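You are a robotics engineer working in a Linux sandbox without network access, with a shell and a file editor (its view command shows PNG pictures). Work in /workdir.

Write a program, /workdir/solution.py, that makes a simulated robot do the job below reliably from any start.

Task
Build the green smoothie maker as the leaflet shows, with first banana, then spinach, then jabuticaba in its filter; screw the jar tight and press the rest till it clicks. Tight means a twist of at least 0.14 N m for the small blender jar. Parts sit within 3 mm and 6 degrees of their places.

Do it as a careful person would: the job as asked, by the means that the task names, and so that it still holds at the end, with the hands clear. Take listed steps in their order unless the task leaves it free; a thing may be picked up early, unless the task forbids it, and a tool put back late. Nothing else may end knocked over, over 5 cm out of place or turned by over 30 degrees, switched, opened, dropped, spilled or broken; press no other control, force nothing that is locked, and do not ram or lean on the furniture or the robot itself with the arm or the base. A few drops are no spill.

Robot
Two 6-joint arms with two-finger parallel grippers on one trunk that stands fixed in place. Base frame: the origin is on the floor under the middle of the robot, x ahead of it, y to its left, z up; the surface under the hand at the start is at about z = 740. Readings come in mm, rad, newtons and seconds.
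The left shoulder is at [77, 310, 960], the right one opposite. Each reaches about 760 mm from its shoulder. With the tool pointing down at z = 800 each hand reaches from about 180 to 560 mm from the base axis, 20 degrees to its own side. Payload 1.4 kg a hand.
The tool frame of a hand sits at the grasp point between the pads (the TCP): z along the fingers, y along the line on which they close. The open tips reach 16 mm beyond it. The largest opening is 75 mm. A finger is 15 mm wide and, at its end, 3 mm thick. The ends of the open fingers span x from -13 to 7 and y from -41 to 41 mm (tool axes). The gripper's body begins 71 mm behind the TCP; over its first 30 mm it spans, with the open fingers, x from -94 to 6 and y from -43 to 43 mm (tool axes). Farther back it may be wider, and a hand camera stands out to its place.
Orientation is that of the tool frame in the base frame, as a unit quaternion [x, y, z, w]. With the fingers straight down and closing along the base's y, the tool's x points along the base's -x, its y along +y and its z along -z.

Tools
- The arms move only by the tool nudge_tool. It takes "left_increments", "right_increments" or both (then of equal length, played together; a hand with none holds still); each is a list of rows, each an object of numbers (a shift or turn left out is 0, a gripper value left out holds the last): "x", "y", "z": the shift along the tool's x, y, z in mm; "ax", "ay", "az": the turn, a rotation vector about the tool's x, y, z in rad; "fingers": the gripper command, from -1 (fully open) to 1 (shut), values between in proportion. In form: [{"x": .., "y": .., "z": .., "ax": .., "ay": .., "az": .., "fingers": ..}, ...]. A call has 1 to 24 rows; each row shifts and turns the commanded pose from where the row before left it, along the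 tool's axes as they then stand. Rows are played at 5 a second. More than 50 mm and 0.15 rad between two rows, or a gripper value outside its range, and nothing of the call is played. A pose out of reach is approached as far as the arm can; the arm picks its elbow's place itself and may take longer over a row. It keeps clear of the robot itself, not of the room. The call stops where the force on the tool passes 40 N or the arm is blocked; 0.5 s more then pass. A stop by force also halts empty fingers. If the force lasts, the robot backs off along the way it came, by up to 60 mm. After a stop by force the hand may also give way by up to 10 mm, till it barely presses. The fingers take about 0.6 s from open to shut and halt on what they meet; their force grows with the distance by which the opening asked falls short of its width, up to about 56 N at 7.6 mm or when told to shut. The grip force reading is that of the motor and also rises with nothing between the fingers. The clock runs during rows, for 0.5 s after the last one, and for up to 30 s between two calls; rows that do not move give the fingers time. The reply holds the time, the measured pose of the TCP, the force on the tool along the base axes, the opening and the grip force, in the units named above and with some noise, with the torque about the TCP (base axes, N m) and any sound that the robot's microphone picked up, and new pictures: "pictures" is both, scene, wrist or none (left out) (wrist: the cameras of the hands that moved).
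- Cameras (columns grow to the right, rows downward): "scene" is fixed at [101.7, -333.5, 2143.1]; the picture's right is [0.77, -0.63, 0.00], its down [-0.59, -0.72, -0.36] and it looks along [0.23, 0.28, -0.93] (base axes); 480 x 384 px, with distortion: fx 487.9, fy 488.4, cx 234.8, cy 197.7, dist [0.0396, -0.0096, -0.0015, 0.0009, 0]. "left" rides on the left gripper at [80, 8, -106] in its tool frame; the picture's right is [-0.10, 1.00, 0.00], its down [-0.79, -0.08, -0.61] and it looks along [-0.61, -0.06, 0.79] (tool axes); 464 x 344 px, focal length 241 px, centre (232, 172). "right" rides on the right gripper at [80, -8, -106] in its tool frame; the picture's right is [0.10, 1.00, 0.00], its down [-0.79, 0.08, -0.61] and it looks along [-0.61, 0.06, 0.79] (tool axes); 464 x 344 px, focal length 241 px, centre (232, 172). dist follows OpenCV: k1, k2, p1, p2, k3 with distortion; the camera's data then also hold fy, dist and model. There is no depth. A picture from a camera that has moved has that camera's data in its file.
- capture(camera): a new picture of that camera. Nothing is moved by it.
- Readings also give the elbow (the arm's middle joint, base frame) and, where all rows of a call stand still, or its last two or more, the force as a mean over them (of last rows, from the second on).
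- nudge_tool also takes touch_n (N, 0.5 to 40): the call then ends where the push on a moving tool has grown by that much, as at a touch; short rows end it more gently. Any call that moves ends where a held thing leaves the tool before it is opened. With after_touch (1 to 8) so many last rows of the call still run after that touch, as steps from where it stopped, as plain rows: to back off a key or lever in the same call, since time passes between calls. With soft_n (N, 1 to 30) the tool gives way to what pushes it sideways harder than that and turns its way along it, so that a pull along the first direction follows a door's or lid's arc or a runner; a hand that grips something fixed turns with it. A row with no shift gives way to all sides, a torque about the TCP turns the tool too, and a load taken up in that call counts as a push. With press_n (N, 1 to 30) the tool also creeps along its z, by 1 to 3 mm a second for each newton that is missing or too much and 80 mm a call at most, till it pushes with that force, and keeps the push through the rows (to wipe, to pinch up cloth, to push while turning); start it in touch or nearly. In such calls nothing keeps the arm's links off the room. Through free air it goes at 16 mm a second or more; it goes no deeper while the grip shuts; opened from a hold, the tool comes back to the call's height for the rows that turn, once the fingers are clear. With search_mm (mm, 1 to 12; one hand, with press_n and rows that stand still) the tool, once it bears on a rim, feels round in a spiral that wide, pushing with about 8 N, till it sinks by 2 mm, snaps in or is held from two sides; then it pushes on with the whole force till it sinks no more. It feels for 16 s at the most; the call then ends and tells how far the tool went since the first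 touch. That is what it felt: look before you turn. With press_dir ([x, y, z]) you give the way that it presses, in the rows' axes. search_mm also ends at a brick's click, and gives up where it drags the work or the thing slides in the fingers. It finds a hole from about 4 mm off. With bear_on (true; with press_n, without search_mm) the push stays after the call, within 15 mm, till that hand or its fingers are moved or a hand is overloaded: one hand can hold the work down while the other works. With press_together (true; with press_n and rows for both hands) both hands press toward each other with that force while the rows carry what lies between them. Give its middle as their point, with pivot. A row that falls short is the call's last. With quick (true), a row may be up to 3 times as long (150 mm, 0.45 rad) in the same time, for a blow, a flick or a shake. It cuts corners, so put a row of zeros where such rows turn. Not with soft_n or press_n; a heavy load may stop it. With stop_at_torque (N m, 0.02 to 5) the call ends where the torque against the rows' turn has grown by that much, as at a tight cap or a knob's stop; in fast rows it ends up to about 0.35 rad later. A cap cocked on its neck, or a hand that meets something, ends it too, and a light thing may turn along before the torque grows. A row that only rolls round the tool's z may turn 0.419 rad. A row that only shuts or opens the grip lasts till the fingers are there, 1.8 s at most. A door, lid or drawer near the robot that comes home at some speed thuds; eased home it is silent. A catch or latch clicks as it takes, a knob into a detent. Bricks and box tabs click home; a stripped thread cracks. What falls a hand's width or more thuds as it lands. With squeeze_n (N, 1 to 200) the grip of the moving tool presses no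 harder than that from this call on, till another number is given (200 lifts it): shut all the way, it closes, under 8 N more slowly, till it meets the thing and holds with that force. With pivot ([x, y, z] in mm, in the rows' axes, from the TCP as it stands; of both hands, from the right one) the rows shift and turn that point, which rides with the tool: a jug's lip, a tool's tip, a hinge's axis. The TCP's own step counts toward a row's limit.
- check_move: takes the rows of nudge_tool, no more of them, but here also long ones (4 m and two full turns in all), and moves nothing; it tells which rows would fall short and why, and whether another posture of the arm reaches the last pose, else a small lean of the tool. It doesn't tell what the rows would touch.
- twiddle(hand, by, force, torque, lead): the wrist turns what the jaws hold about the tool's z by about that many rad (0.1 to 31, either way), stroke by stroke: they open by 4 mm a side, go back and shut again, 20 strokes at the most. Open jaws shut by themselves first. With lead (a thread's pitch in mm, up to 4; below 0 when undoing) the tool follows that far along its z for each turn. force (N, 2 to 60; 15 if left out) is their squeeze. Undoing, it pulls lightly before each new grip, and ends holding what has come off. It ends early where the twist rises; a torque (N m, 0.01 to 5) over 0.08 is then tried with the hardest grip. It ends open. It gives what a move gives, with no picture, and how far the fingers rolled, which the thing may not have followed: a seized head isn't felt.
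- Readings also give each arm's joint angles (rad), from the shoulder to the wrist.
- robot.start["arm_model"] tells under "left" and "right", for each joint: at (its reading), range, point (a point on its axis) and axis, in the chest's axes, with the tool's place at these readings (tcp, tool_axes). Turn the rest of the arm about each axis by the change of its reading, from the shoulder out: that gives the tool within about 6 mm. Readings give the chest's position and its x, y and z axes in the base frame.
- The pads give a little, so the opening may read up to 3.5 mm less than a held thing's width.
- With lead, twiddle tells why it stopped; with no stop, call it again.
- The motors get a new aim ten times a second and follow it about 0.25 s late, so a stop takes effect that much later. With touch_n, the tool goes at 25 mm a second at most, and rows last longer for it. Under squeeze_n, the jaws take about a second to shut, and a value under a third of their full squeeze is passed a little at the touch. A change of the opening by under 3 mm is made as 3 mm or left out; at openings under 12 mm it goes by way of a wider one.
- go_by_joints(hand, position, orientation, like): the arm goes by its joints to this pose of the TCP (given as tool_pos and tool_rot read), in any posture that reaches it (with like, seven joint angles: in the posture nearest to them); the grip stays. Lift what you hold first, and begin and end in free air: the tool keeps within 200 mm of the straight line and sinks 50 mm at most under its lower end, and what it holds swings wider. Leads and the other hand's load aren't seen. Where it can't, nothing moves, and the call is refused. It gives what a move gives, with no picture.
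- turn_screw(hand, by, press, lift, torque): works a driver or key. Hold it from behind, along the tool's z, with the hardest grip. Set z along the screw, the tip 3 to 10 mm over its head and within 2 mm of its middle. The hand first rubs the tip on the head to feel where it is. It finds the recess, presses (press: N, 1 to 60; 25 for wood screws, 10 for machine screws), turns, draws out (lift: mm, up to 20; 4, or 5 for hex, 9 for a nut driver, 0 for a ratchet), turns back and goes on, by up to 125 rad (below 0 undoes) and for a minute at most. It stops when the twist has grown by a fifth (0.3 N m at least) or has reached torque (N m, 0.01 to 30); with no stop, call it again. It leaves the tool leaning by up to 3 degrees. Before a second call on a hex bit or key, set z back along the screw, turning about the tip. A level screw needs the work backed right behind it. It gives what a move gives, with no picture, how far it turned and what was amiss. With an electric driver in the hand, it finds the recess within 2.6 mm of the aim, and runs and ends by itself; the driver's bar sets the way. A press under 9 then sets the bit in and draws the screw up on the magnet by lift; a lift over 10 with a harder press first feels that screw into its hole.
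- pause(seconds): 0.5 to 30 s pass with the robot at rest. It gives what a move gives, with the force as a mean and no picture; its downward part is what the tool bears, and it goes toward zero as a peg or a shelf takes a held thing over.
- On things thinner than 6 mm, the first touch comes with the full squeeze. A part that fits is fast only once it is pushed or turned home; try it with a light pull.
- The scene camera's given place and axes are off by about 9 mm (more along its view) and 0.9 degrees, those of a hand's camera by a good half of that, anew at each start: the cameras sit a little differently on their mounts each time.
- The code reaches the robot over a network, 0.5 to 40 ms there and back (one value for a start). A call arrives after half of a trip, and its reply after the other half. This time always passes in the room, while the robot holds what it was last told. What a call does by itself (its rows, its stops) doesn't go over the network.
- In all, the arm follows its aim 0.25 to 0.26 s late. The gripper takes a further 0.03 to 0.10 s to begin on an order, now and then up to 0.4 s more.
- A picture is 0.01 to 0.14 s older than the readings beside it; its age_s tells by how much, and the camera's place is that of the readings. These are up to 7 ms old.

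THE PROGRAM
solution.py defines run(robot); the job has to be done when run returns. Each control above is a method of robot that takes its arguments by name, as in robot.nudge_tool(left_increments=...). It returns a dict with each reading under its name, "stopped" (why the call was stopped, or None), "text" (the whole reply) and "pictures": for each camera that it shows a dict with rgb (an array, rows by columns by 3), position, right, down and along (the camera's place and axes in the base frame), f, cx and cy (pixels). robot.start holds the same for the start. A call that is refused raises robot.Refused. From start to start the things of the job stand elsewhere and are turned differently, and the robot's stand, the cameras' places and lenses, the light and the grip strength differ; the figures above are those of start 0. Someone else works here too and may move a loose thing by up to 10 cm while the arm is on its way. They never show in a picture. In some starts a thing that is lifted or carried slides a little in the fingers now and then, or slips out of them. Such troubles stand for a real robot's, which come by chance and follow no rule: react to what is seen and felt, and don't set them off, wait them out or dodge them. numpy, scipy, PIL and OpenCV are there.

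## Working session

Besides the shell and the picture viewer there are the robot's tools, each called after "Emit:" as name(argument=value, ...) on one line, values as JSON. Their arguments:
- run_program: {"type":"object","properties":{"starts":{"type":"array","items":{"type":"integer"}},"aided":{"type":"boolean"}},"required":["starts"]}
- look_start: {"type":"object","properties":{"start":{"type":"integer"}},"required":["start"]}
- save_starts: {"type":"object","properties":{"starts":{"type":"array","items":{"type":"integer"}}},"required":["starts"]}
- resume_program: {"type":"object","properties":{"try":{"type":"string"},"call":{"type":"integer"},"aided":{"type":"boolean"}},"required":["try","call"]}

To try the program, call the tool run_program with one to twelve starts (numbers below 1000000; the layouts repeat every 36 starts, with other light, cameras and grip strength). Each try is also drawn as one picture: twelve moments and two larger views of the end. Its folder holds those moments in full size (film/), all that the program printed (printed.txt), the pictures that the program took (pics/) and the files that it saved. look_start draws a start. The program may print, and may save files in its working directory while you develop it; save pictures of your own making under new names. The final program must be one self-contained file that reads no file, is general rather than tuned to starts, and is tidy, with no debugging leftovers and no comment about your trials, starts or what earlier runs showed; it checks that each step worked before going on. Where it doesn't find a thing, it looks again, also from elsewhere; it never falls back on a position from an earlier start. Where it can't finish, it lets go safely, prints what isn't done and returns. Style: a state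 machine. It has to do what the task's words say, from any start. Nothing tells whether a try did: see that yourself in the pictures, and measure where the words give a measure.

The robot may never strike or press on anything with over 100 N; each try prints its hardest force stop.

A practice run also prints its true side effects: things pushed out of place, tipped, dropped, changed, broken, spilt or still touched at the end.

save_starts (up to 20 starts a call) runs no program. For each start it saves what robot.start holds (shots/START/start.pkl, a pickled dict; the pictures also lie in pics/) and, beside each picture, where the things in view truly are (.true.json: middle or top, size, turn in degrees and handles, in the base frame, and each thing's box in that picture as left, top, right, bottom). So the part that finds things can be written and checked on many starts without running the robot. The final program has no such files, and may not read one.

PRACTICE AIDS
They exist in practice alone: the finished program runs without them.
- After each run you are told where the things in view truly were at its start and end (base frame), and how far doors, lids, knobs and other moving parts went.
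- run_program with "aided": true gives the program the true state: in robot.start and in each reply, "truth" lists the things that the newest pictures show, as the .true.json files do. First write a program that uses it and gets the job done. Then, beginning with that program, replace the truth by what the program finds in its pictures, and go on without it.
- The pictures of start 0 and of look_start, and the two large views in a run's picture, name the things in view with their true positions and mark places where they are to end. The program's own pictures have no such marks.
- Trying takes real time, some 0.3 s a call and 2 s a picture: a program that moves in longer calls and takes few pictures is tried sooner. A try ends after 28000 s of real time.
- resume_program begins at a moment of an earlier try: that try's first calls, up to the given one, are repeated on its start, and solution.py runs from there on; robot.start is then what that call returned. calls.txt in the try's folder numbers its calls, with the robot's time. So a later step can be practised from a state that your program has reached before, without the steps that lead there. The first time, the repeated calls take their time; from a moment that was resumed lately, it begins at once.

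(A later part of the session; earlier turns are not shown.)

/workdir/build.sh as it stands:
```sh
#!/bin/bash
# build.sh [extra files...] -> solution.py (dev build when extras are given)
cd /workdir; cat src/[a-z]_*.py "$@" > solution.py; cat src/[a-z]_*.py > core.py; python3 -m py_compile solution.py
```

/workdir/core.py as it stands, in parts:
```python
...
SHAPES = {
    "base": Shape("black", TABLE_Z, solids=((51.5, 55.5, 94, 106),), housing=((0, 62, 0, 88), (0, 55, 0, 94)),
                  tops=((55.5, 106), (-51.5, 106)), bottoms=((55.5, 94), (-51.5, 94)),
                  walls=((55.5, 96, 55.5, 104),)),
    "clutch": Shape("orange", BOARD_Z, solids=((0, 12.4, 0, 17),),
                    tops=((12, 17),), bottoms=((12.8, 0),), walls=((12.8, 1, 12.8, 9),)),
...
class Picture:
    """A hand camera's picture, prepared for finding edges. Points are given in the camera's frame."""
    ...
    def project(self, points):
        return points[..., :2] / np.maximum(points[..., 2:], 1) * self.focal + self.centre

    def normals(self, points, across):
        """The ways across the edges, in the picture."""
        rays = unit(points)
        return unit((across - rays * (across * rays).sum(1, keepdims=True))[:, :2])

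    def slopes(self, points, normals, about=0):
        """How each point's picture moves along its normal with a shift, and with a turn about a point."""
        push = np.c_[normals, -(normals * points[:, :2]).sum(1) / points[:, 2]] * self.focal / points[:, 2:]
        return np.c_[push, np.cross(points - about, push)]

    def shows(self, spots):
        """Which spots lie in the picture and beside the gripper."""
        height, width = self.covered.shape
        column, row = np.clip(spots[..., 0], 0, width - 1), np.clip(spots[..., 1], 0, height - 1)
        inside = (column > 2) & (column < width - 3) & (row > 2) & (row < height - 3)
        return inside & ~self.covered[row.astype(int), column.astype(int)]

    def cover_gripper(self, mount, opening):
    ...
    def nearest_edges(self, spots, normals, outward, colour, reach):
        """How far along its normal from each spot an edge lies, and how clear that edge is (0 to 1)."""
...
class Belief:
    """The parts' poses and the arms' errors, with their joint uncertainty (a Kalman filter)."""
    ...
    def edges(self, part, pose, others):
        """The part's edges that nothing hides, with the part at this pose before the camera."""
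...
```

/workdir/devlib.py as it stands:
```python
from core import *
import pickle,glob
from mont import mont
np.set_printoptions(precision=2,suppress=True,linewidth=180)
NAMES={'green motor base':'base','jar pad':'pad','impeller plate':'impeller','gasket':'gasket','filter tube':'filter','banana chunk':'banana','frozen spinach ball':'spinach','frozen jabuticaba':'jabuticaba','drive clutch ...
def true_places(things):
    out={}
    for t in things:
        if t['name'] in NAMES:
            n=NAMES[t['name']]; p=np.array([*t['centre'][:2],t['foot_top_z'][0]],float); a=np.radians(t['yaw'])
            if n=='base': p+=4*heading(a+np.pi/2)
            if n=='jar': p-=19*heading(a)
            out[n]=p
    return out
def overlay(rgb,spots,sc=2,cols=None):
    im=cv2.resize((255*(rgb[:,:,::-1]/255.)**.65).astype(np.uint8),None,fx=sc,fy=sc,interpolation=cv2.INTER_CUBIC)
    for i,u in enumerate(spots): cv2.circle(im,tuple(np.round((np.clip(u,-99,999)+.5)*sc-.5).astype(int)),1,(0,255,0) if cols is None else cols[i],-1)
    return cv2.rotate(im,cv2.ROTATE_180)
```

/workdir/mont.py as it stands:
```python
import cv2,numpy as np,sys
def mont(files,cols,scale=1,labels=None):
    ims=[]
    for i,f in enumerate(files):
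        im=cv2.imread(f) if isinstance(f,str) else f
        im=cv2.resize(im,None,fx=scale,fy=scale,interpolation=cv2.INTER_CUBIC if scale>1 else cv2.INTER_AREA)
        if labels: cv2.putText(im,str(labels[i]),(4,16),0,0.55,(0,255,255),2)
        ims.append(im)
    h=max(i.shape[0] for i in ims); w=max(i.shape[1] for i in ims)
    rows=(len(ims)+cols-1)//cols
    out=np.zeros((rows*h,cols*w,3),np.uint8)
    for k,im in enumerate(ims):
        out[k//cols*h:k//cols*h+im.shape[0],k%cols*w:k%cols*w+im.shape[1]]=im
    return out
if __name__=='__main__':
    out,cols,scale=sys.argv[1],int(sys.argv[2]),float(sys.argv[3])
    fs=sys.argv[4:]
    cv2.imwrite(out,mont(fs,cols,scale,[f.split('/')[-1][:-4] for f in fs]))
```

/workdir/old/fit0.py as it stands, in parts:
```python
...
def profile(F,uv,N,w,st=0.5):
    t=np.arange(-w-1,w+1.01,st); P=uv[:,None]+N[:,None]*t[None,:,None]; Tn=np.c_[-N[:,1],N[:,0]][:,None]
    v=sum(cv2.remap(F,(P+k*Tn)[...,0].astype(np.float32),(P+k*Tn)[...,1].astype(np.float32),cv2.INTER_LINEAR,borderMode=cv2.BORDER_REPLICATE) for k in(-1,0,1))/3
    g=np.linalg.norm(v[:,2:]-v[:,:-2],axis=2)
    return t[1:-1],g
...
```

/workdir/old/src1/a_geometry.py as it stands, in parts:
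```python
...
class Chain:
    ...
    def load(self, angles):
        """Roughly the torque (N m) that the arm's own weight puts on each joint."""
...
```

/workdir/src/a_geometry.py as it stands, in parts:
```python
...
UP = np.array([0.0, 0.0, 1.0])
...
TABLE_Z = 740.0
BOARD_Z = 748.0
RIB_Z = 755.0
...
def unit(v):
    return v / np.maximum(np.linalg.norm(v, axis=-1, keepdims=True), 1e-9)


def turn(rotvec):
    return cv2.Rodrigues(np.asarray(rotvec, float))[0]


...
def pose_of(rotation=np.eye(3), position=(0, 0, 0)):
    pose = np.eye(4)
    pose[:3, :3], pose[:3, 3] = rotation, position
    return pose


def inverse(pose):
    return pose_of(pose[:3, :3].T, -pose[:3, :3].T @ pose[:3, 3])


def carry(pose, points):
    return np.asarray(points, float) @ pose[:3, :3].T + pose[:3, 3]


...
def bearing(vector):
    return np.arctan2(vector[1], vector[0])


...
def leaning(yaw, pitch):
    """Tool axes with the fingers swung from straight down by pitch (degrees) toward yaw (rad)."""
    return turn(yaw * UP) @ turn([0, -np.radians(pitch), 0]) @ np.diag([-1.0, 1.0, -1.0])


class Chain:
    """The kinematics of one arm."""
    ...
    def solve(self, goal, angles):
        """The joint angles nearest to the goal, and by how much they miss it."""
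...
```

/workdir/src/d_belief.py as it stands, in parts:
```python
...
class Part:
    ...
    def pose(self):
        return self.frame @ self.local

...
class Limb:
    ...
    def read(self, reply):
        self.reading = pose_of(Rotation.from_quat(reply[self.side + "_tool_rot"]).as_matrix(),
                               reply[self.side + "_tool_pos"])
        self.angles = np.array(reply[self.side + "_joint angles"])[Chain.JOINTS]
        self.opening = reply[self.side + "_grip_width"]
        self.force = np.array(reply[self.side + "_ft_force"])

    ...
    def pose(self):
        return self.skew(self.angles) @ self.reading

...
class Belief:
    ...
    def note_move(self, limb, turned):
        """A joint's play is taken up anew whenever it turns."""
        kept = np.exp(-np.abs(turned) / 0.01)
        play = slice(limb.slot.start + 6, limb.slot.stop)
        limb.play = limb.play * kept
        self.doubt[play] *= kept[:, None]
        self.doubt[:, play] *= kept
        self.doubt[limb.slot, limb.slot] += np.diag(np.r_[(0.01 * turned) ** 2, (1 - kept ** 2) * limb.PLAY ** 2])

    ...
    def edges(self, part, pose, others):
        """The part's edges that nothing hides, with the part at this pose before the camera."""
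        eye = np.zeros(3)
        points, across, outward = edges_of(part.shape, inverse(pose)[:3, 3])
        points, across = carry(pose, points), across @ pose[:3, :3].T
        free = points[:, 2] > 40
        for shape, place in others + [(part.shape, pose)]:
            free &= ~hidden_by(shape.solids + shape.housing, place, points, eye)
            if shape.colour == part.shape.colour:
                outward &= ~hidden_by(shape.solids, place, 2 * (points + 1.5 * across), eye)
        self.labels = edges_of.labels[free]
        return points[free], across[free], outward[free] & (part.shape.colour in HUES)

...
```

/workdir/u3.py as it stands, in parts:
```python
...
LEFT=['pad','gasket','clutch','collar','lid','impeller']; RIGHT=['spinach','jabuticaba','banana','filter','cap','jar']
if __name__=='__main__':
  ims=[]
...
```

```bash
cd /workdir; cat > ba.py <<'E'
from u3 import *
import dataclasses,core
def ba(W,iters=6,reach=(3,2.5,2,2,1.5,1.5),fixed_z=True):
    for v in W:
        if 'P' not in v: v['P']=Picture(v['pic']); v['P'].cover_gripper(v['mount'],v.get('w',75))
    B=Belief([]); keys={}
    def k(key,n):
        if key not in keys: keys[key]=(sum(x[1] for x in keys.values()),n)
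        return np.arange(keys[key][0],keys[key][0]+n)
    pos={(v['run'],n):o.copy() for v in W for n,o in v['tp'].items()}; pos0={a:b.copy() for a,b in pos.items()}
    for it in range(iters):
        rows=[]; stats={}
        for vi,v in enumerate(W):
            pic=v['P']; tc=inverse(v['cam']); poses={n:tc@pose_of(position=pos[v['run'],n]) for n in v['tp']}
            for n,sh in v['good']:
                if sh<.25: continue
                p=B.parts[n]; p.shape=S=core.SHAPES[n]; M=poses[n]
                X,A,O=B.edges(p,M,[(core.SHAPES[m],poses[m]) for m in poses if m!=n]); lab=B.labels
                uv=pic.project(X); ok=pic.shows(uv); X,A,O,lab,uv=X[ok],A[ok],O[ok],lab[ok],uv[ok]
                if len(X)<10: continue
                N=pic.normals(X,A); t,c=pic.nearest_edges(uv,N,O,S.colour,reach[it]); w=c*np.where(O,1,.5)/(1+(t/(.25*reach[it]+.3))**2)**2
                J=pic.slopes(X,N); push=J[:,:3]@M[:3,:3]; loc=carry(inverse(M),X); rad=unit(loc*(1,1,0)); rims=S.tops+S.bottoms
                for L_ in np.unique(lab):
                    m=lab==L_
                    if L_<len(rims): key=(n,'rim',L_); D=np.c_[(push*rad).sum(1)*np.sign(rims[L_][0]),push[:,2]]
                    elif S.ball: key=(n,'ball',0); D=np.c_[(J[:,:3]*A).sum(1),push[:,2]*0]
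                    else:
                        wi=(L_-len(rims))//2; key=(n,'wall',wi); r0,z0,r1,z1=S.walls[wi]; f=(loc[:,2]-z0)/(z1-z0); g=(push*rad).sum(1)
                        D=np.c_[g*(1-f),g*f] if n=='jar' else np.c_[g,g*0]
                    rows.append((np.r_[k(('cam',vi),6),k(('pos',v['run'],n),3),k(key,2)],np.c_[J,push,D][m],t[m],w[m]))
                    for o in (0,1):
                        mm=m&(O==o); st=stats.setdefault(key,np.zeros((2,3))); st[o]+=[mm.sum(),(w*np.where(O,1,2))[mm].sum(),(w*np.where(O,1,2)*t)[mm].sum()]
        n_=sum(x[1] for x in keys.values()); H=np.zeros((n_,n_)); b=np.zeros(n_)
        for idx,J,t,w in rows: H[np.ix_(idx,idx)]+=J.T*w@J; b[idx]+=J.T*w@t
        for key,(i,n) in keys.items():
            if key[0]=='cam': d=1/np.r_[[5.]*3,[.03]*3]**2
            elif key[0]=='pos': d=1/np.array([.3,.3,.03])**2; b[i:i+3]+=d*(pos0[key[1:]]-pos[key[1:]])
            else:
                d=np.array([1.,1.]); S=core.SHAPES[key[0]]
                if key[1]=='rim' and fixed_z and (S.tops+S.bottoms)[key[2]][1] in (0,S.height): d[1]=1e6
            H[np.arange(i,i+n),np.arange(i,i+n)]+=d
        x=np.linalg.solve(H,b)
        for key,(i,n) in keys.items():
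            e=x[i:i+n]
            if key[0]=='cam': W[key[1]]['cam']=W[key[1]]['cam']@inverse(pose_of(turn(e[3:]),e[:3]))
            elif key[0]=='pos': pos[key[1:]]+=e
            else:
                S=core.SHAPES[key[0]]; j=key[2]
                if key[1]=='ball': S=dataclasses.replace(S,ball=S.ball+e[0])
                elif key[1]=='rim':
                    r=list(S.tops+S.bottoms); r[j]=(r[j][0]+e[0],r[j][1]+e[1]); S=dataclasses.replace(S,tops=tuple(r[:len(S.tops)]),bottoms=tuple(r[len(S.tops):]))
                else:
                    r=list(S.walls); a=r[j]; r[j]=(a[0]+e[0],a[1],a[2]+e[1 if key[0]=='jar' else 0],a[3]); S=dataclasses.replace(S,walls=tuple(r))
                core.SHAPES[key[0]]=S
    for key in sorted(stats):
        S=core.SHAPES[key[0]]; st=stats[key]; val=(S.tops+S.bottoms)[key[2]] if key[1]=='rim' else S.walls[key[2]] if key[1]=='wall' else [S.ball]
        print('%-10s %-4s'%key[:2],np.round(val,2),' crease n %d sh %.2f b %.2f | sil n %d sh %.2f b %.2f'%tuple(x for o in st for x in (o[0],o[1]/max(o[0],1),o[2]/max(o[1],1))))
    return pos
if __name__=='__main__':
    W=pickle.load(open('W.pkl','rb')); pos=ba(W)
    for v in W: v.pop('P'); v['tp']={n:pos[v['run'],n] for n in v['tp']}
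    pickle.dump(W,open('W2.pkl','wb'))
E
python3 ba.py
```

```text
banana     rim  [12.16 40.  ]  crease n 112 sh 0.45 b -0.02 | sil n 117 sh 0.57 b -0.10
banana     rim  [13.68  1.63]  crease n 0 sh 0.00 b 0.00 | sil n 137 sh 0.73 b 0.00
banana     wall [13.99  3.   13.99 37.  ]  crease n 0 sh 0.00 b 0.00 | sil n 262 sh 0.45 b 0.01
base       rim  [ 54.47 106.  ]  crease n 2214 sh 0.44 b 0.13 | sil n 2475 sh 0.80 b -0.02
base       rim  [-50.61 103.82]  crease n 2413 sh 0.58 b 0.05 | sil n 654 sh 0.58 b -0.02
base       rim  [54.63 92.1 ]  crease n 0 sh 0.00 b 0.00 | sil n 2164 sh 0.81 b -0.00
cap        rim  [19.39 28.  ]  crease n 438 sh 0.19 b 0.04 | sil n 466 sh 0.63 b -0.07
cap        rim  [20.79 12.68]  crease n 232 sh 0.60 b 0.02 | sil n 227 sh 0.32 b -0.02
cap        wall [20.26 15.   20.26 26.  ]  crease n 4 sh 0.41 b 0.00 | sil n 206 sh 0.34 b 0.00
clutch     rim  [11.75 17.  ]  crease n 271 sh 0.43 b -0.01 | sil n 293 sh 0.60 b -0.02
clutch     rim  [12.86  0.43]  crease n 0 sh 0.00 b 0.00 | sil n 278 sh 0.85 b 0.00
clutch     wall [12.82  1.   12.82  9.  ]  crease n 0 sh 0.00 b 0.00 | sil n 228 sh 0.61 b 0.01
collar     rim  [49.28 42.  ]  crease n 1168 sh 0.74 b 0.01 | sil n 1295 sh 0.88 b -0.03
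collar     rim  [-40.66  40.12]  crease n 1458 sh 0.72 b -0.05 | sil n 0 sh 0.00 b 0.00
collar     rim  [-16.75  16.07]  crease n 387 sh 0.79 b 0.06 | sil n 198 sh 0.72 b -0.01
collar     rim  [49.34  1.91]  crease n 4 sh 0.44 b -0.36 | sil n 1116 sh 0.82 b -0.01
collar     rim  [-16.72   0.89]  crease n 4 sh 0.92 b -0.08 | sil n 232 sh 0.86 b 0.00
collar     wall [49.36  2.   49.36 40.  ]  crease n 0 sh 0.00 b 0.00 | sil n 738 sh 0.85 b -0.01
filter     rim  [30.58 17.1 ]  crease n 456 sh 0.82 b -0.05 | sil n 624 sh 0.57 b 0.01
filter     rim  [ 21.12 139.02]  crease n 362 sh 0.58 b -0.10 | sil n 329 sh 0.72 b 0.05
filter     rim  [-18.36 139.16]  crease n 479 sh 0.40 b -0.01 | sil n 107 sh 0.08 b -0.33
filter     rim  [ 20.94 124.87]  crease n 34 sh 0.51 b -0.15 | sil n 308 sh 0.18 b -0.00
filter     wall [30.21  2.   30.21 15.  ]  crease n 0 sh 0.00 b 0.00 | sil n 154 sh 0.59 b 0.01
filter     wall [ 20.88 126.    20.88 138.  ]  crease n 35 sh 0.63 b -0.12 | sil n 136 sh 0.39 b 0.02
filter     wall [ 19.11  30.    19.11 120.  ]  crease n 316 sh 0.49 b 0.09 | sil n 970 sh 0.39 b 0.02
gasket     rim  [40.19  3.99]  crease n 1155 sh 0.89 b 0.00 | sil n 1486 sh 0.86 b -0.01
gasket     rim  [-31.6   4. ]  crease n 1122 sh 0.89 b -0.00 | sil n 926 sh 0.84 b 0.01
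gasket     rim  [40.03  2.79]  crease n 0 sh 0.00 b 0.00 | sil n 1143 sh 0.48 b -0.08
gasket     rim  [-32.47   0.07]  crease n 0 sh 0.00 b 0.00 | sil n 157 sh 0.30 b -0.02
impeller   rim  [39.66  4.18]  crease n 1411 sh 0.78 b -0.01 | sil n 0 sh 0.00 b 0.00
impeller   rim  [ 7.23 22.  ]  crease n 498 sh 0.44 b 0.08 | sil n 0 sh 0.00 b 0.00
impeller   rim  [39.26 -0.3 ]  crease n 78 sh 0.45 b 0.14 | sil n 0 sh 0.00 b 0.00
impeller   wall [ 7.03  8.    7.03 20.  ]  crease n 199 sh 0.62 b 0.03 | sil n 0 sh 0.00 b 0.00
jabuticaba ball [12.99]  crease n 0 sh 0.00 b 0.00 | sil n 266 sh 0.86 b 0.00
jar        rim  [ 51.12 150.  ]  crease n 1127 sh 0.44 b -0.01 | sil n 1128 sh 0.57 b 0.02
jar        rim  [39.64  3.6 ]  crease n 0 sh 0.00 b 0.00 | sil n 1216 sh 0.49 b -0.02
jar        wall [ 38.65  25.    48.77 140.  ]  crease n 0 sh 0.00 b 0.00 | sil n 2128 sh 0.22 b -0.06
lid        rim  [52.76 12.97]  crease n 1669 sh 0.67 b -0.03 | sil n 1953 sh 0.95 b -0.01
lid        rim  [24. 27.]  crease n 1632 sh 0.73 b -0.03 | sil n 141 sh 0.74 b -0.04
lid        rim  [-16.96  25.64]  crease n 837 sh 0.69 b -0.04 | sil n 62 sh 0.13 b -0.01
lid        rim  [52.69  7.25]  crease n 137 sh 0.16 b -0.04 | sil n 1541 sh 0.60 b 0.01
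lid        rim  [50.89  4.58]  crease n 0 sh 0.00 b 0.00 | sil n 1125 sh 0.45 b 0.10
lid        rim  [-17.15   0.7 ]  crease n 19 sh 0.81 b -0.07 | sil n 244 sh 0.86 b -0.02
lid        wall [23.65 15.   23.65 25.  ]  crease n 350 sh 0.47 b -0.02 | sil n 0 sh 0.00 b 0.00
pad        rim  [49.82  6.12]  crease n 1150 sh 0.80 b -0.04 | sil n 1526 sh 0.86 b 0.01
pad        rim  [-18.64   6.09]  crease n 532 sh 0.91 b 0.01 | sil n 476 sh 0.85 b 0.03
pad        rim  [49.95  1.22]  crease n 0 sh 0.00 b 0.00 | sil n 1150 sh 0.64 b 0.02
pad        rim  [-19.01   0.55]  crease n 0 sh 0.00 b 0.00 | sil n 507 sh 0.41 b -0.05
spinach    ball [14.21]  crease n 0 sh 0.00 b 0.00 | sil n 306 sh 0.83 b -0.00
```

```bash
cd /workdir; cat > u5.py <<'E'
from u3 import *
W=pickle.load(open('W2.pkl','rb'))
def crop(v,n,z,half,sc):
    P=Picture(v['pic']); c=P.project(carry(inverse(v['cam']),v['tp'][n]+z*UP))
    M=np.float32([[-sc,0,sc*c[0]+half[0]],[0,-sc,sc*c[1]+half[1]]])
    im=cv2.warpAffine(v['pic']['rgb'][:,:,::-1],M,(2*half[0],2*half[1]),flags=cv2.INTER_CUBIC)
    return (255*(im/255.)**.55).astype(np.uint8)
V=[v for v in W if '007' in v['run']]
ims=[crop(V[18],'base',100,(320,220),4),crop(V[19],'base',100,(320,220),3.5),crop(V[9],'collar',25,(320,220),3),crop(V[12],'lid',12,(320,220),4),crop(V[6],'gasket',2,(320,220),5),crop(V[3],'impeller',8,(320,220),4),crop(V[25],'cap',14,(320,220),9),crop(V[29],'banana',20,(320,220),6),crop(V[1],'clutch',8,(320,220),9)]
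cv2.imwrite('v/a.png',mont(ims,3))
E
python3 u5.py
```

```text
(no output)
```

View /workdir/v/a.png

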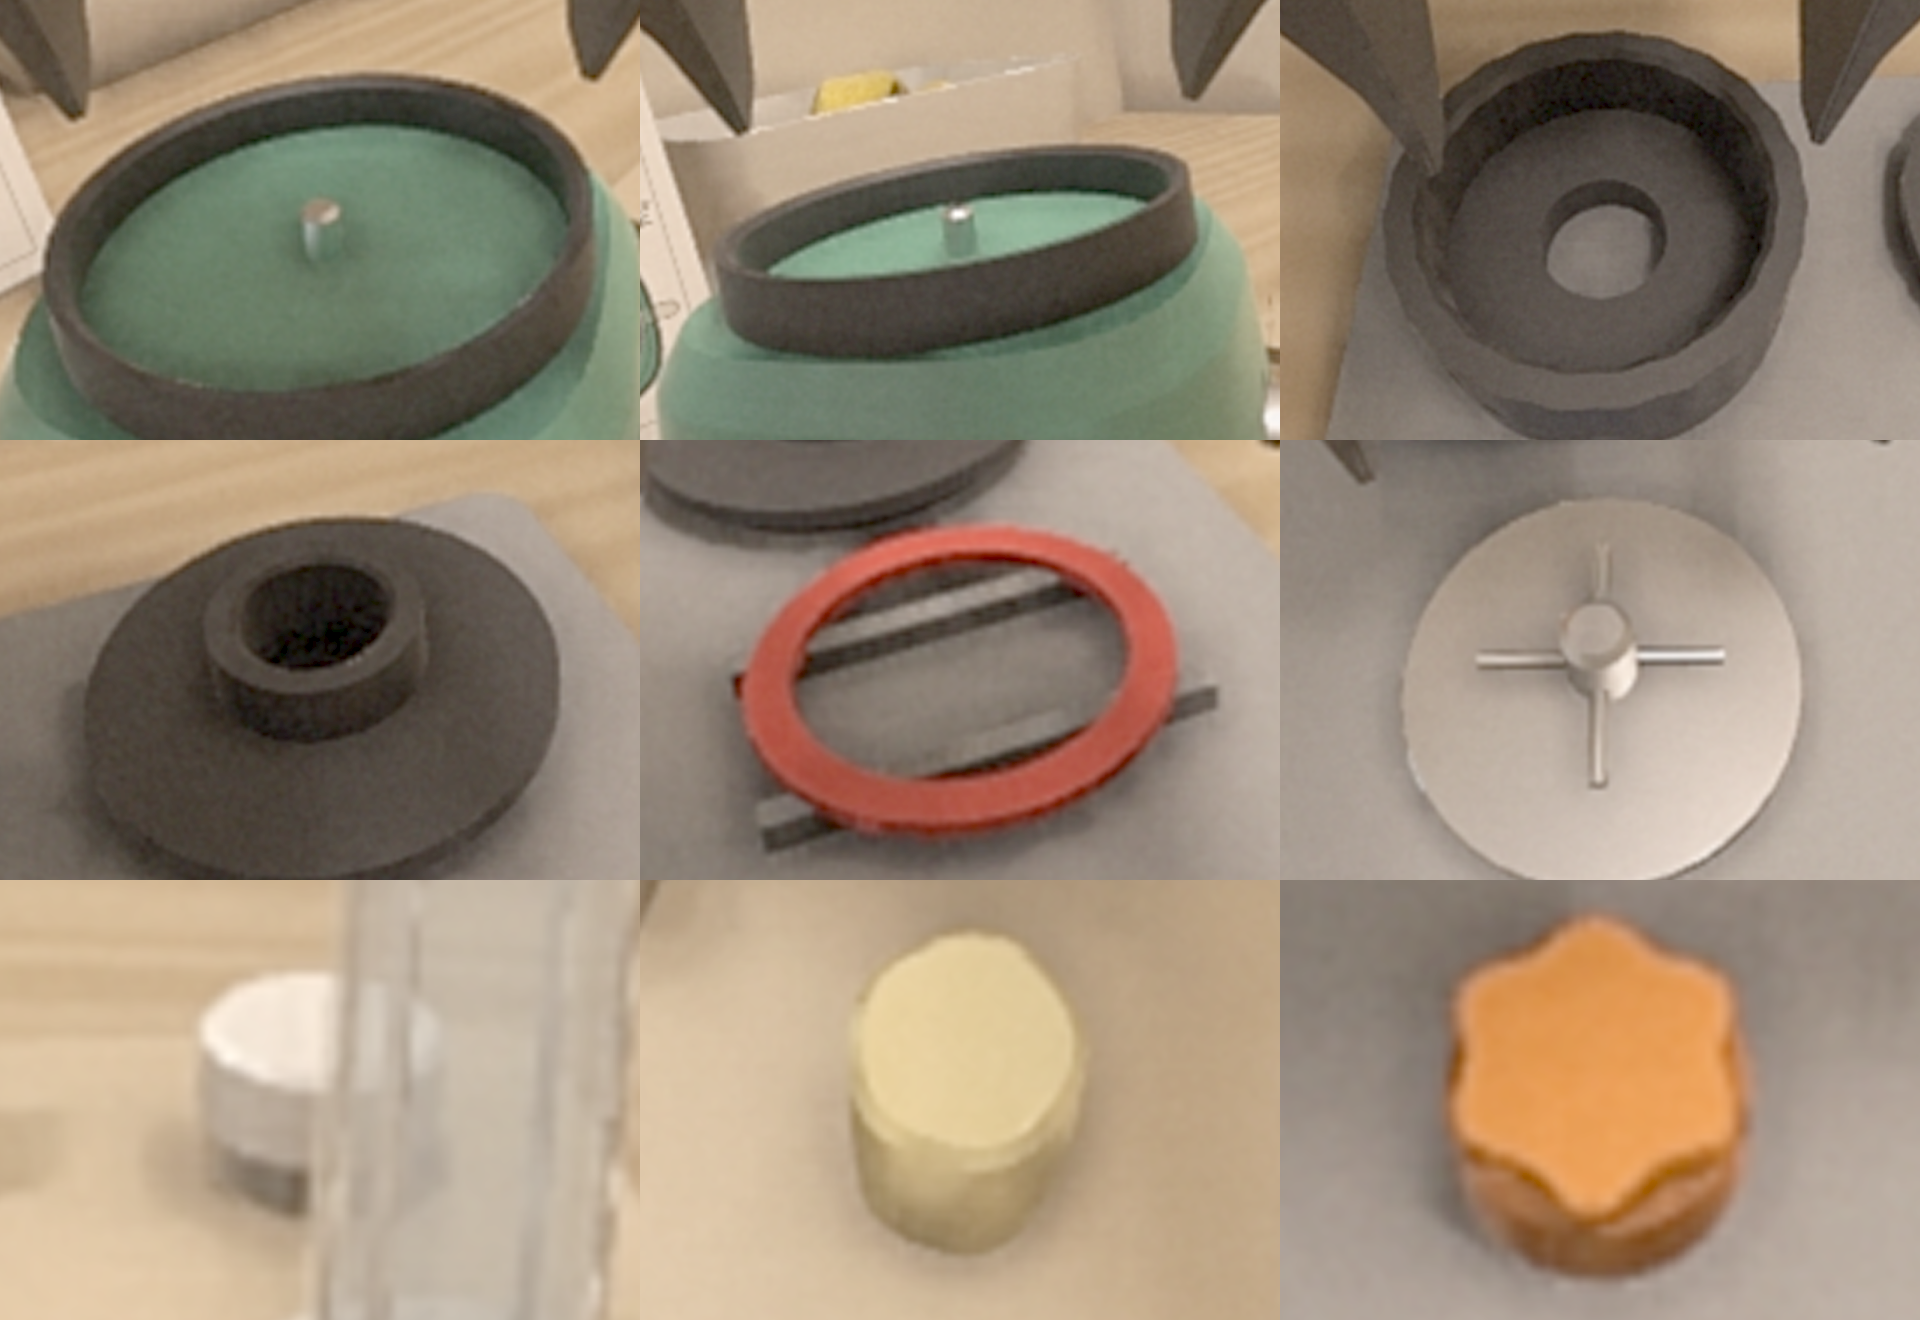

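```bash
cd /workdir; cat > src/b_shapes.py <<'E'


# ---------------------------------------------------------------- the parts

class Shape:
    """A round part. Its profile runs anticlockwise through corners (radius, height above the foot)."""

    def __init__(self, colour, rests_at, profile, housing=()):
        self.colour, self.rests_at, self.profile = colour, rests_at, np.array(profile, float)
        self.radius, self.height = self.profile.max(0)
        sides = np.roll(self.profile, -1, 0) - self.profile
        normals = unit(sides[:, ::-1] * (1, -1))
        rims, walls = [], []
        for i, (corner, side, before, after) in enumerate(zip(self.profile, sides, np.roll(normals, 1, 0), normals)):
            if corner[0] > 0 and before[0] * after[1] > before[1] * after[0]:
                angles = np.linspace(0, 2 * np.pi, int(max(24, 1.7 * corner[0])), endpoint=False)
                rims += [(*corner, *before, *after, angle, i) for angle in angles]
            if after[0] > 0.1:
                count = int(np.clip(np.linalg.norm(side) / 2.5, 1, 30))
                walls += [(*(corner + side * (k + 0.5) / count), *after, i + 100) for k in range(count)]
        rims, self.walls = np.array(rims), np.array(walls)
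        self.rims, self.before, self.after = (spun(rims[:, k:k + 2], rims[:, 6]) for k in (0, 2, 4))
        self.rim_labels = rims[:, 7]
        core = np.abs(self.profile - 0.3 * (normals + np.roll(normals, 1, 0)) * (self.profile[:, :1] > 0))
        self.own = np.c_[core, np.roll(core, -1, 0)]
        self.skin = np.vstack([self.own[:0 if colour == "glass" else None]] + [(*a, *b) for a, b in zip(housing, housing[1:])])

    def edges(self, eye):
        """Points on the edges as seen from eye, the way across each edge, and whether that way leads outward."""
        faces = sum((((eye - self.rims) * normals).sum(1) > 0).astype(int) for normals in (self.before, self.after))
        kept = (faces == 1) | (faces == 2) & ((self.before * self.after).sum(1) < 0.5)
        rims = self.rims[kept]
        across = unit(np.cross(np.cross(UP, rims), eye - rims))
        across *= np.sign((across * (self.before + self.after)[kept]).sum(1) + 1e-9)[:, None]
        radius, z, out, up = self.walls.T[:4]
        graze = (radius - up * (eye[2] - z) / out) / np.hypot(*eye[:2])
        walls, graze = np.tile(self.walls[abs(graze) < 1], (2, 1)), np.arccos(graze[abs(graze) < 1])
        angles = bearing(eye) + np.r_[graze, -graze]
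        self.labels = np.r_[self.rim_labels[kept], walls[:, 4]].astype(int)
        return (np.vstack([rims, spun(walls[:, :2], angles)]), np.vstack([across, spun(walls[:, 2:4], angles)]),
                np.r_[faces[kept] == 1, np.ones(len(walls), bool)])


def spun(flat, angles):
    return np.c_[flat[:, 0] * np.cos(angles), flat[:, 0] * np.sin(angles), flat[:, 1]]


def ball(radius):
    angles = np.linspace(0, np.pi, 13)
    return np.round(radius * np.c_[np.sin(angles), 1 - np.cos(angles)], 3)


def hidden_by(faces, pose, points):
    """Which points, in a camera's frame, lie behind these cone faces of a part that stands at pose."""
    starts, eye = carry(inverse(pose), points), inverse(pose)[:3, 3]
    rays = eye - starts
    r0, z0, r1, z1 = faces.T[:, :, None]
    rise = z1 - z0 + 1e-3
    radius, growth = r0 + (r1 - r0) * (starts[:, 2] - z0) / rise, (r1 - r0) * rays[:, 2] / rise
    a = (rays[:, :2] ** 2).sum(1) - growth ** 2
    b = (rays[:, :2] * starts[:, :2]).sum(1) - radius * growth
    room = b ** 2 - a * ((starts[:, :2] ** 2).sum(1) - radius ** 2)
    cuts = (np.sqrt(np.abs(room)) * np.array([-1, 1])[:, None, None] - b) / (a + 1e-9)
    along = (starts[:, 2] + cuts * rays[:, 2] - z0) / rise
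    return ((room > 0) & (cuts > 0) & (cuts < 1) & (along >= 0) & (along <= 1)).any((0, 1))


SHAPES = {
    "base": Shape("black", TABLE_Z, [(50.6, 94), (54.5, 92), (54.5, 106), (52.6, 106), (50.6, 104)],
                  housing=[(66, 0), (66, 70), (57, 90), (0, 90)]),
    "clutch": Shape("orange", BOARD_Z, [(0, 0), (12.8, 0), (12.8, 10), (11.8, 17), (0, 17)]),
    "pad": Shape("blue", RIB_Z, [(18.6, 0), (49.9, 0), (49.9, 6), (18.6, 6)]),
    "collar": Shape("black", BOARD_Z, [(16.7, 0), (47.4, 0), (49.3, 2), (49.3, 42), (42.7, 42), (40.7, 40), (40.7, 16), (16.7, 16)]),
    "impeller": Shape("metal", BOARD_Z, [(0, 0), (39.7, 0), (39.7, 4), (7, 4), (7, 22), (0, 22)]),
    "gasket": Shape("red", RIB_Z, [(31.6, 0), (38.5, 0), (40.1, 2), (40.1, 4), (31.6, 4)]),
    "jar": Shape("glass", BOARD_Z, [(0, 0), (37.5, 0), (39.3, 2), (39.3, 25), (50, 150), (0, 150)]),
    "filter": Shape("white", BOARD_Z, [(18.3, 0), (30.4, 0), (30.4, 17), (19.1, 17), (19.1, 125), (21, 125), (21, 139), (18.3, 139)]),
    "banana": Shape("yellow", BOARD_Z, [(0, 0), (12, 0), (13.9, 2), (13.9, 38), (12, 40), (0, 40)]),
    "spinach": Shape("green", BOARD_Z + 2, ball(14.3)),
    "jabuticaba": Shape("purple", BOARD_Z + 2, ball(13.2)),
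    "lid": Shape("black", BOARD_Z, [(17, 0), (46, 0), (48, 2), (48, 8), (52.7, 8), (52.7, 13), (24, 13), (24, 27), (18.5, 27), (17, 25.5)]),
    "cap": Shape("white", BOARD_Z, [(0, 0), (16.5, 0), (16.5, 13), (20.5, 13), (20.5, 27), (19.4, 28), (0, 28)]),
}
E
python3 - <<'E'
s=open('src/d_belief.py').read()
i=s.index("        eye = np.zeros(3)\n"); j=s.index("        return points[free]")
s=s[:i]+'''        points, across, outward = part.shape.edges(inverse(pose)[:3, 3])
        points, across = carry(pose, points), across @ pose[:3, :3].T
        free = points[:, 2] > 40
        for shape, place in others + [(part.shape, pose)]:
            free &= ~hidden_by(shape.skin, place, points)
            if shape.colour == part.shape.colour:
                outward &= ~hidden_by(shape.own, place, 2 * (points + 1.5 * across))
        self.labels = part.shape.labels[free]
'''+s[j:]
open('src/d_belief.py','w').write(s)
s=open('ba.py').read()
i=s.index("                for L_ in np.unique"); j=s.index("                    for o in (0,1):")
s=s[:i].replace("; rims=S.tops+S.bottoms","")+'''                for L_ in np.unique(lab):
                    m=lab==L_; g=(push*rad).sum(1); key=(n,L_); nv=len(S.profile)
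                    if len(S.profile)==13: D=(J[:,:3]*A).sum(1)[:,None]; idx=k((n,'ball'),1); key=(n,0)
                    elif L_<100: D=np.c_[g,push[:,2]]; idx=k((n,L_),2)
                    else:
                        i0=L_-100; i1=(i0+1)%nv; f=(loc[:,2]-S.profile[i0,1])/(S.profile[i1,1]-S.profile[i0,1]); D=np.c_[g*(1-f),g*f]; idx=np.r_[k((n,i0),2)[0],k((n,i1),2)[0]]
                    rows.append((np.r_[k(('cam',vi),6),k(('pos',v['run'],n),3),idx],np.c_[J,push,D][m],t[m],w[m]))
'''+s[j:]
i=s.index("                d=np.array([1.,1.])"); j=s.index("            H[np.arange")
s=s[:i]+'''                d=np.ones(n)*2; S=core.SHAPES[key[0]]
                if n==2 and S.profile[key[1],1] in (0,S.height) and key[0]!='jar': d[1]=1e9
'''+s[j:]
i=s.index("                S=core.SHAPES[key[0]]; j=key[2]"); j=s.index("    return pos")
s=s[:i]+'''                S=core.SHAPES[key[0]]; pr=S.profile.copy()
                if n==1: pr=ball(S.radius+e[0])
                else: pr[key[1]]+=e.round(3)
                core.SHAPES[key[0]]=Shape(S.colour,S.rests_at,pr,[(66, 0), (66, 70), (57, 90), (0, 90)] if key[0]=='base' else ())
    for n,S in core.SHAPES.items():
        print(n,S.radius if len(S.profile)==13 else [tuple(x) for x in S.profile.round(1).tolist()])
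        print('     ',' '.join('%d:'%key[1]+'/'.join('%s%d,%.2f'%(c,o[0],o[1]/o[0]) for c,o in zip('cs',stats[key]) if o[0]>30) for key in sorted(stats) if key[0]==n))
'''+s[j:]
open('ba.py','w').write(s)
E
./build.sh; python3 u4.py >/dev/null; python3 ba.py
```

```text
base [(50.4, 92.7), (54.7, 92.0), (54.4, 106.0), (53.8, 106.0), (50.1, 102.3)]
      0:c31,0.33/s2099,0.91 1:s2319,0.78 2:c2231,0.48/s2456,0.79 3:c133,0.26/s983,0.90 4:c76,0.28/s936,0.70 101:s482,0.69
clutch [(0.0, 0.0), (12.8, 0.0), (12.8, 9.9), (11.7, 17.0), (0.0, 17.0)]
      1:s320,0.85 2:s72,0.59 3:c393,0.47/s285,0.62 101:s171,0.60 102:s113,0.64
pad [(19.5, 0.0), (49.6, 0.0), (49.9, 6.0), (18.6, 6.0)]
      0:s466,0.40 1:s1096,0.55 2:c1092,0.77/s1584,0.85 3:c470,0.89/s538,0.85 101:s128,0.76
collar [(17.4, 0.0), (46.7, 0.0), (49.4, 2.1), (49.3, 42.0), (41.8, 42.0), (40.8, 40.4), (40.7, 16.0), (16.7, 16.1)]
      0:s224,0.83 1:s127,0.90 2:s1040,0.83 3:c1224,0.74/s1324,0.88 4:c538,0.76/s35,0.15 5:c469,0.61 7:c403,0.79/s207,0.69 101: 102:s957,0.86
impeller [(0.0, 0.0), (38.6, 0.0), (39.7, 3.9), (6.9, 4.0), (7.3, 22.0), (0.0, 22.0)]
      1:c138,0.38 2:c1411,0.77 4:c595,0.44 101: 103:c330,0.57
gasket [(33.6, 0.0), (35.8, 0.0), (40.3, 4.2), (40.2, 4.0), (31.6, 4.0)]
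      0:s738,0.42 1:s77,0.14 4:c708,0.91/s1334,0.84
jar [(0.0, 0.0), (35.5, 0.3), (40.5, 4.7), (37.7, 25.0), (51.0, 149.8), (0.0, 150.0)]
      1:s299,0.77 2:s1023,0.43 4:c1122,0.44/s1209,0.56 101:s96,0.64 102:s632,0.34 103:s2131,0.21
filter [(18.3, 0.0), (30.0, 0.0), (30.5, 16.6), (19.2, 17.0), (19.2, 125.0), (20.8, 124.5), (21.0, 139.0), (18.8, 139.0)]
      1:s418,0.51 2:c451,0.88/s358,0.85 5:c247,0.53/s105,0.39 6:c370,0.53/s343,0.73 7:c608,0.53 101:s238,0.56 103:c402,0.45/s896,0.34 105:c39,0.66/s178,0.37
banana [(0.0, 0.0), (12.5, 0.0), (14.0, 2.8), (13.7, 35.3), (12.1, 40.0), (0.0, 40.0)]
      1:s33,0.75 2:s114,0.70 3:s76,0.40 4:c211,0.54/s64,0.67 101: 102:s310,0.43 103:
spinach 14.255
      0:s254,0.80
jabuticaba 13.046
      0:s228,0.84
lid [(17.7, 0.0), (43.8, 0.0), (50.1, 4.1), (48.0, 8.0), (52.6, 7.1), (52.8, 13.0), (23.2, 13.0), (24.0, 27.0), (17.1, 27.0), (16.9, 25.5)]
      0:s243,0.85 1:s95,0.56 2:c111,0.48/s541,0.45 4:s1626,0.55 5:c1638,0.67/s1982,0.94 7:c1636,0.73/s137,0.77 8:c1089,0.48/s211,0.14 9:c66,0.56 101:s35,0.75 104:s160,0.78 106:c436,0.47
cap [(0.0, 0.0), (15.5, 0.0), (18.3, 13.0), (21.0, 12.2), (20.0, 25.8), (18.4, 28.0), (0.0, 28.0)]
      1:s271,0.26 3:c154,0.67/s261,0.39 4:s165,0.65 5:s228,0.71 101:s85,0.24 103:s234,0.41 104:s48,0.75
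```

```bash
cd /workdir; python3 - <<'E'
s=open('src/b_shapes.py').read()
s=s.replace("[(50.6, 94), (54.5, 92), (54.5, 106), (52.6, 106), (50.6, 104)]","[(50.4, 92.6), (54.6, 92), (54.5, 106), (53.2, 106), (50.4, 103)]")
s=s.replace("[(31.6, 0), (38.5, 0), (40.1, 2), (40.1, 4), (31.6, 4)]","[(31.6, 0), (39, 0), (40.1, 1.2), (40.1, 4), (31.6, 4)]")
s=s.replace("[(0, 0), (37.5, 0), (39.3, 2), (39.3, 25), (50, 150), (0, 150)]","[(0, 0), (36, 0), (39.5, 3.5), (39, 25), (50.6, 150), (0, 150)]")
s=s.replace("(46, 0), (48, 2), (48, 8)","(44, 0), (48, 4), (48, 8)")
s=s.replace("ball(13.2)","ball(13.1)")
open('src/b_shapes.py','w').write(s)
s=open('src/d_belief.py').read()
s=s.replace("kept = np.exp(-np.abs(turned) / 0.01)","kept = np.exp(-(turned / 0.08) ** 2)")
s=s.replace("(1 - kept ** 2) * limb.PLAY ** 2])","np.minimum(np.abs(turned), limb.PLAY) ** 2])")
open('src/d_belief.py','w').write(s)
E
./build.sh; cat > u6.py <<'E'
from devlib import *
st=pickle.load(open('shots/0/start.pkl','rb'))
print(np.array(st['arm_model']['left']['range']).round(2).tolist()); print(np.array(st['arm_model']['left']['point']).round(0).tolist(),st['arm_model']['left']['tcp'])
def minp(ch,p,dyaw=0,margin=0.03):
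    yaw=bearing(np.array(p)-ch.points[0])+dyaw
    for pitch in range(0,95,2):
        q,m=ch.solve(pose_of(leaning(yaw,pitch),p),ch.home.copy())
        if m<.5 and (q>ch.limits[:,0]+margin).all() and (q<ch.limits[:,1]-margin).all(): return pitch,q
    return 99,q
for side,sg in (('left',1),('right',-1)):
    ch=Chain(st['arm_model'][side],np.array([0,0,960.]))
    for xy in ((514,20),(550,20),(582,-24*sg if sg>0 else 69)):
        print(side,xy,[(z,minp(ch,[*xy,z])[0]) for z in (850,880,920,980,1010,1040,1070,1100,1150,1180)])
ch=Chain(st['arm_model']['right'],np.array([0,0,960.]))
for z in (860,1010,1160): print(z,minp(ch,[550,20,z]))
for dy in (-60,-45,-30,-15,0,15,30,45,60): print(dy,minp(ch,[550,20,1010],np.radians(dy))[0],end='; ')
E
python3 u6.py
```

```text
[[-2.58, 3.02], [-1.54, 2.06], [0.0, 0.0], [0.03, 3.05], [-1.54, 1.54], [0.03, 3.11], [-2.06, 2.06]]
[[60.0, 300.0, -41.0], [77.0, 310.0, 0.0], [77.0, 310.0, 0.0], [97.0, 323.0, 263.0], [310.0, 453.0, 302.0], [344.0, 474.0, 228.0], [310.0, 454.0, 192.0]] [266.0, 456.3, 61.5]
left (514, 20) [(850, 14), (880, 16), (920, 20), (980, 26), (1010, 30), (1040, 34), (1070, 38), (1100, 44), (1150, 52), (1180, 58)]
left (550, 20) [(850, 22), (880, 24), (920, 26), (980, 34), (1010, 36), (1040, 40), (1070, 44), (1100, 50), (1150, 56), (1180, 62)]
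left (582, -24) [(850, 34), (880, 34), (920, 38), (980, 44), (1010, 46), (1040, 50), (1070, 54), (1100, 58), (1150, 66), (1180, 70)]
right (514, 20) [(850, 20), (880, 22), (920, 26), (980, 32), (1010, 34), (1040, 38), (1070, 42), (1100, 48), (1150, 56), (1180, 60)]
right (550, 20) [(850, 26), (880, 28), (920, 32), (980, 38), (1010, 40), (1040, 44), (1070, 48), (1100, 52), (1150, 60), (1180, 66)]
right (582, 69) [(850, 40), (880, 40), (920, 44), (980, 48), (1010, 52), (1040, 56), (1070, 60), (1100, 64), (1150, 70), (1180, 76)]
860 (28, array([0.58, 1.14, 0.58, 0.93, 1.57, 0.  ]))
1010 (40, array([0.58, 1.01, 0.29, 1.14, 1.57, 0.  ]))
1160 (62, array([0.58, 0.71, 0.46, 0.89, 1.57, 0.  ]))
-60 68; -45 52; -30 46; -15 42; 0 40; 15 42; 30 46; 45 52; 60 68; 
```

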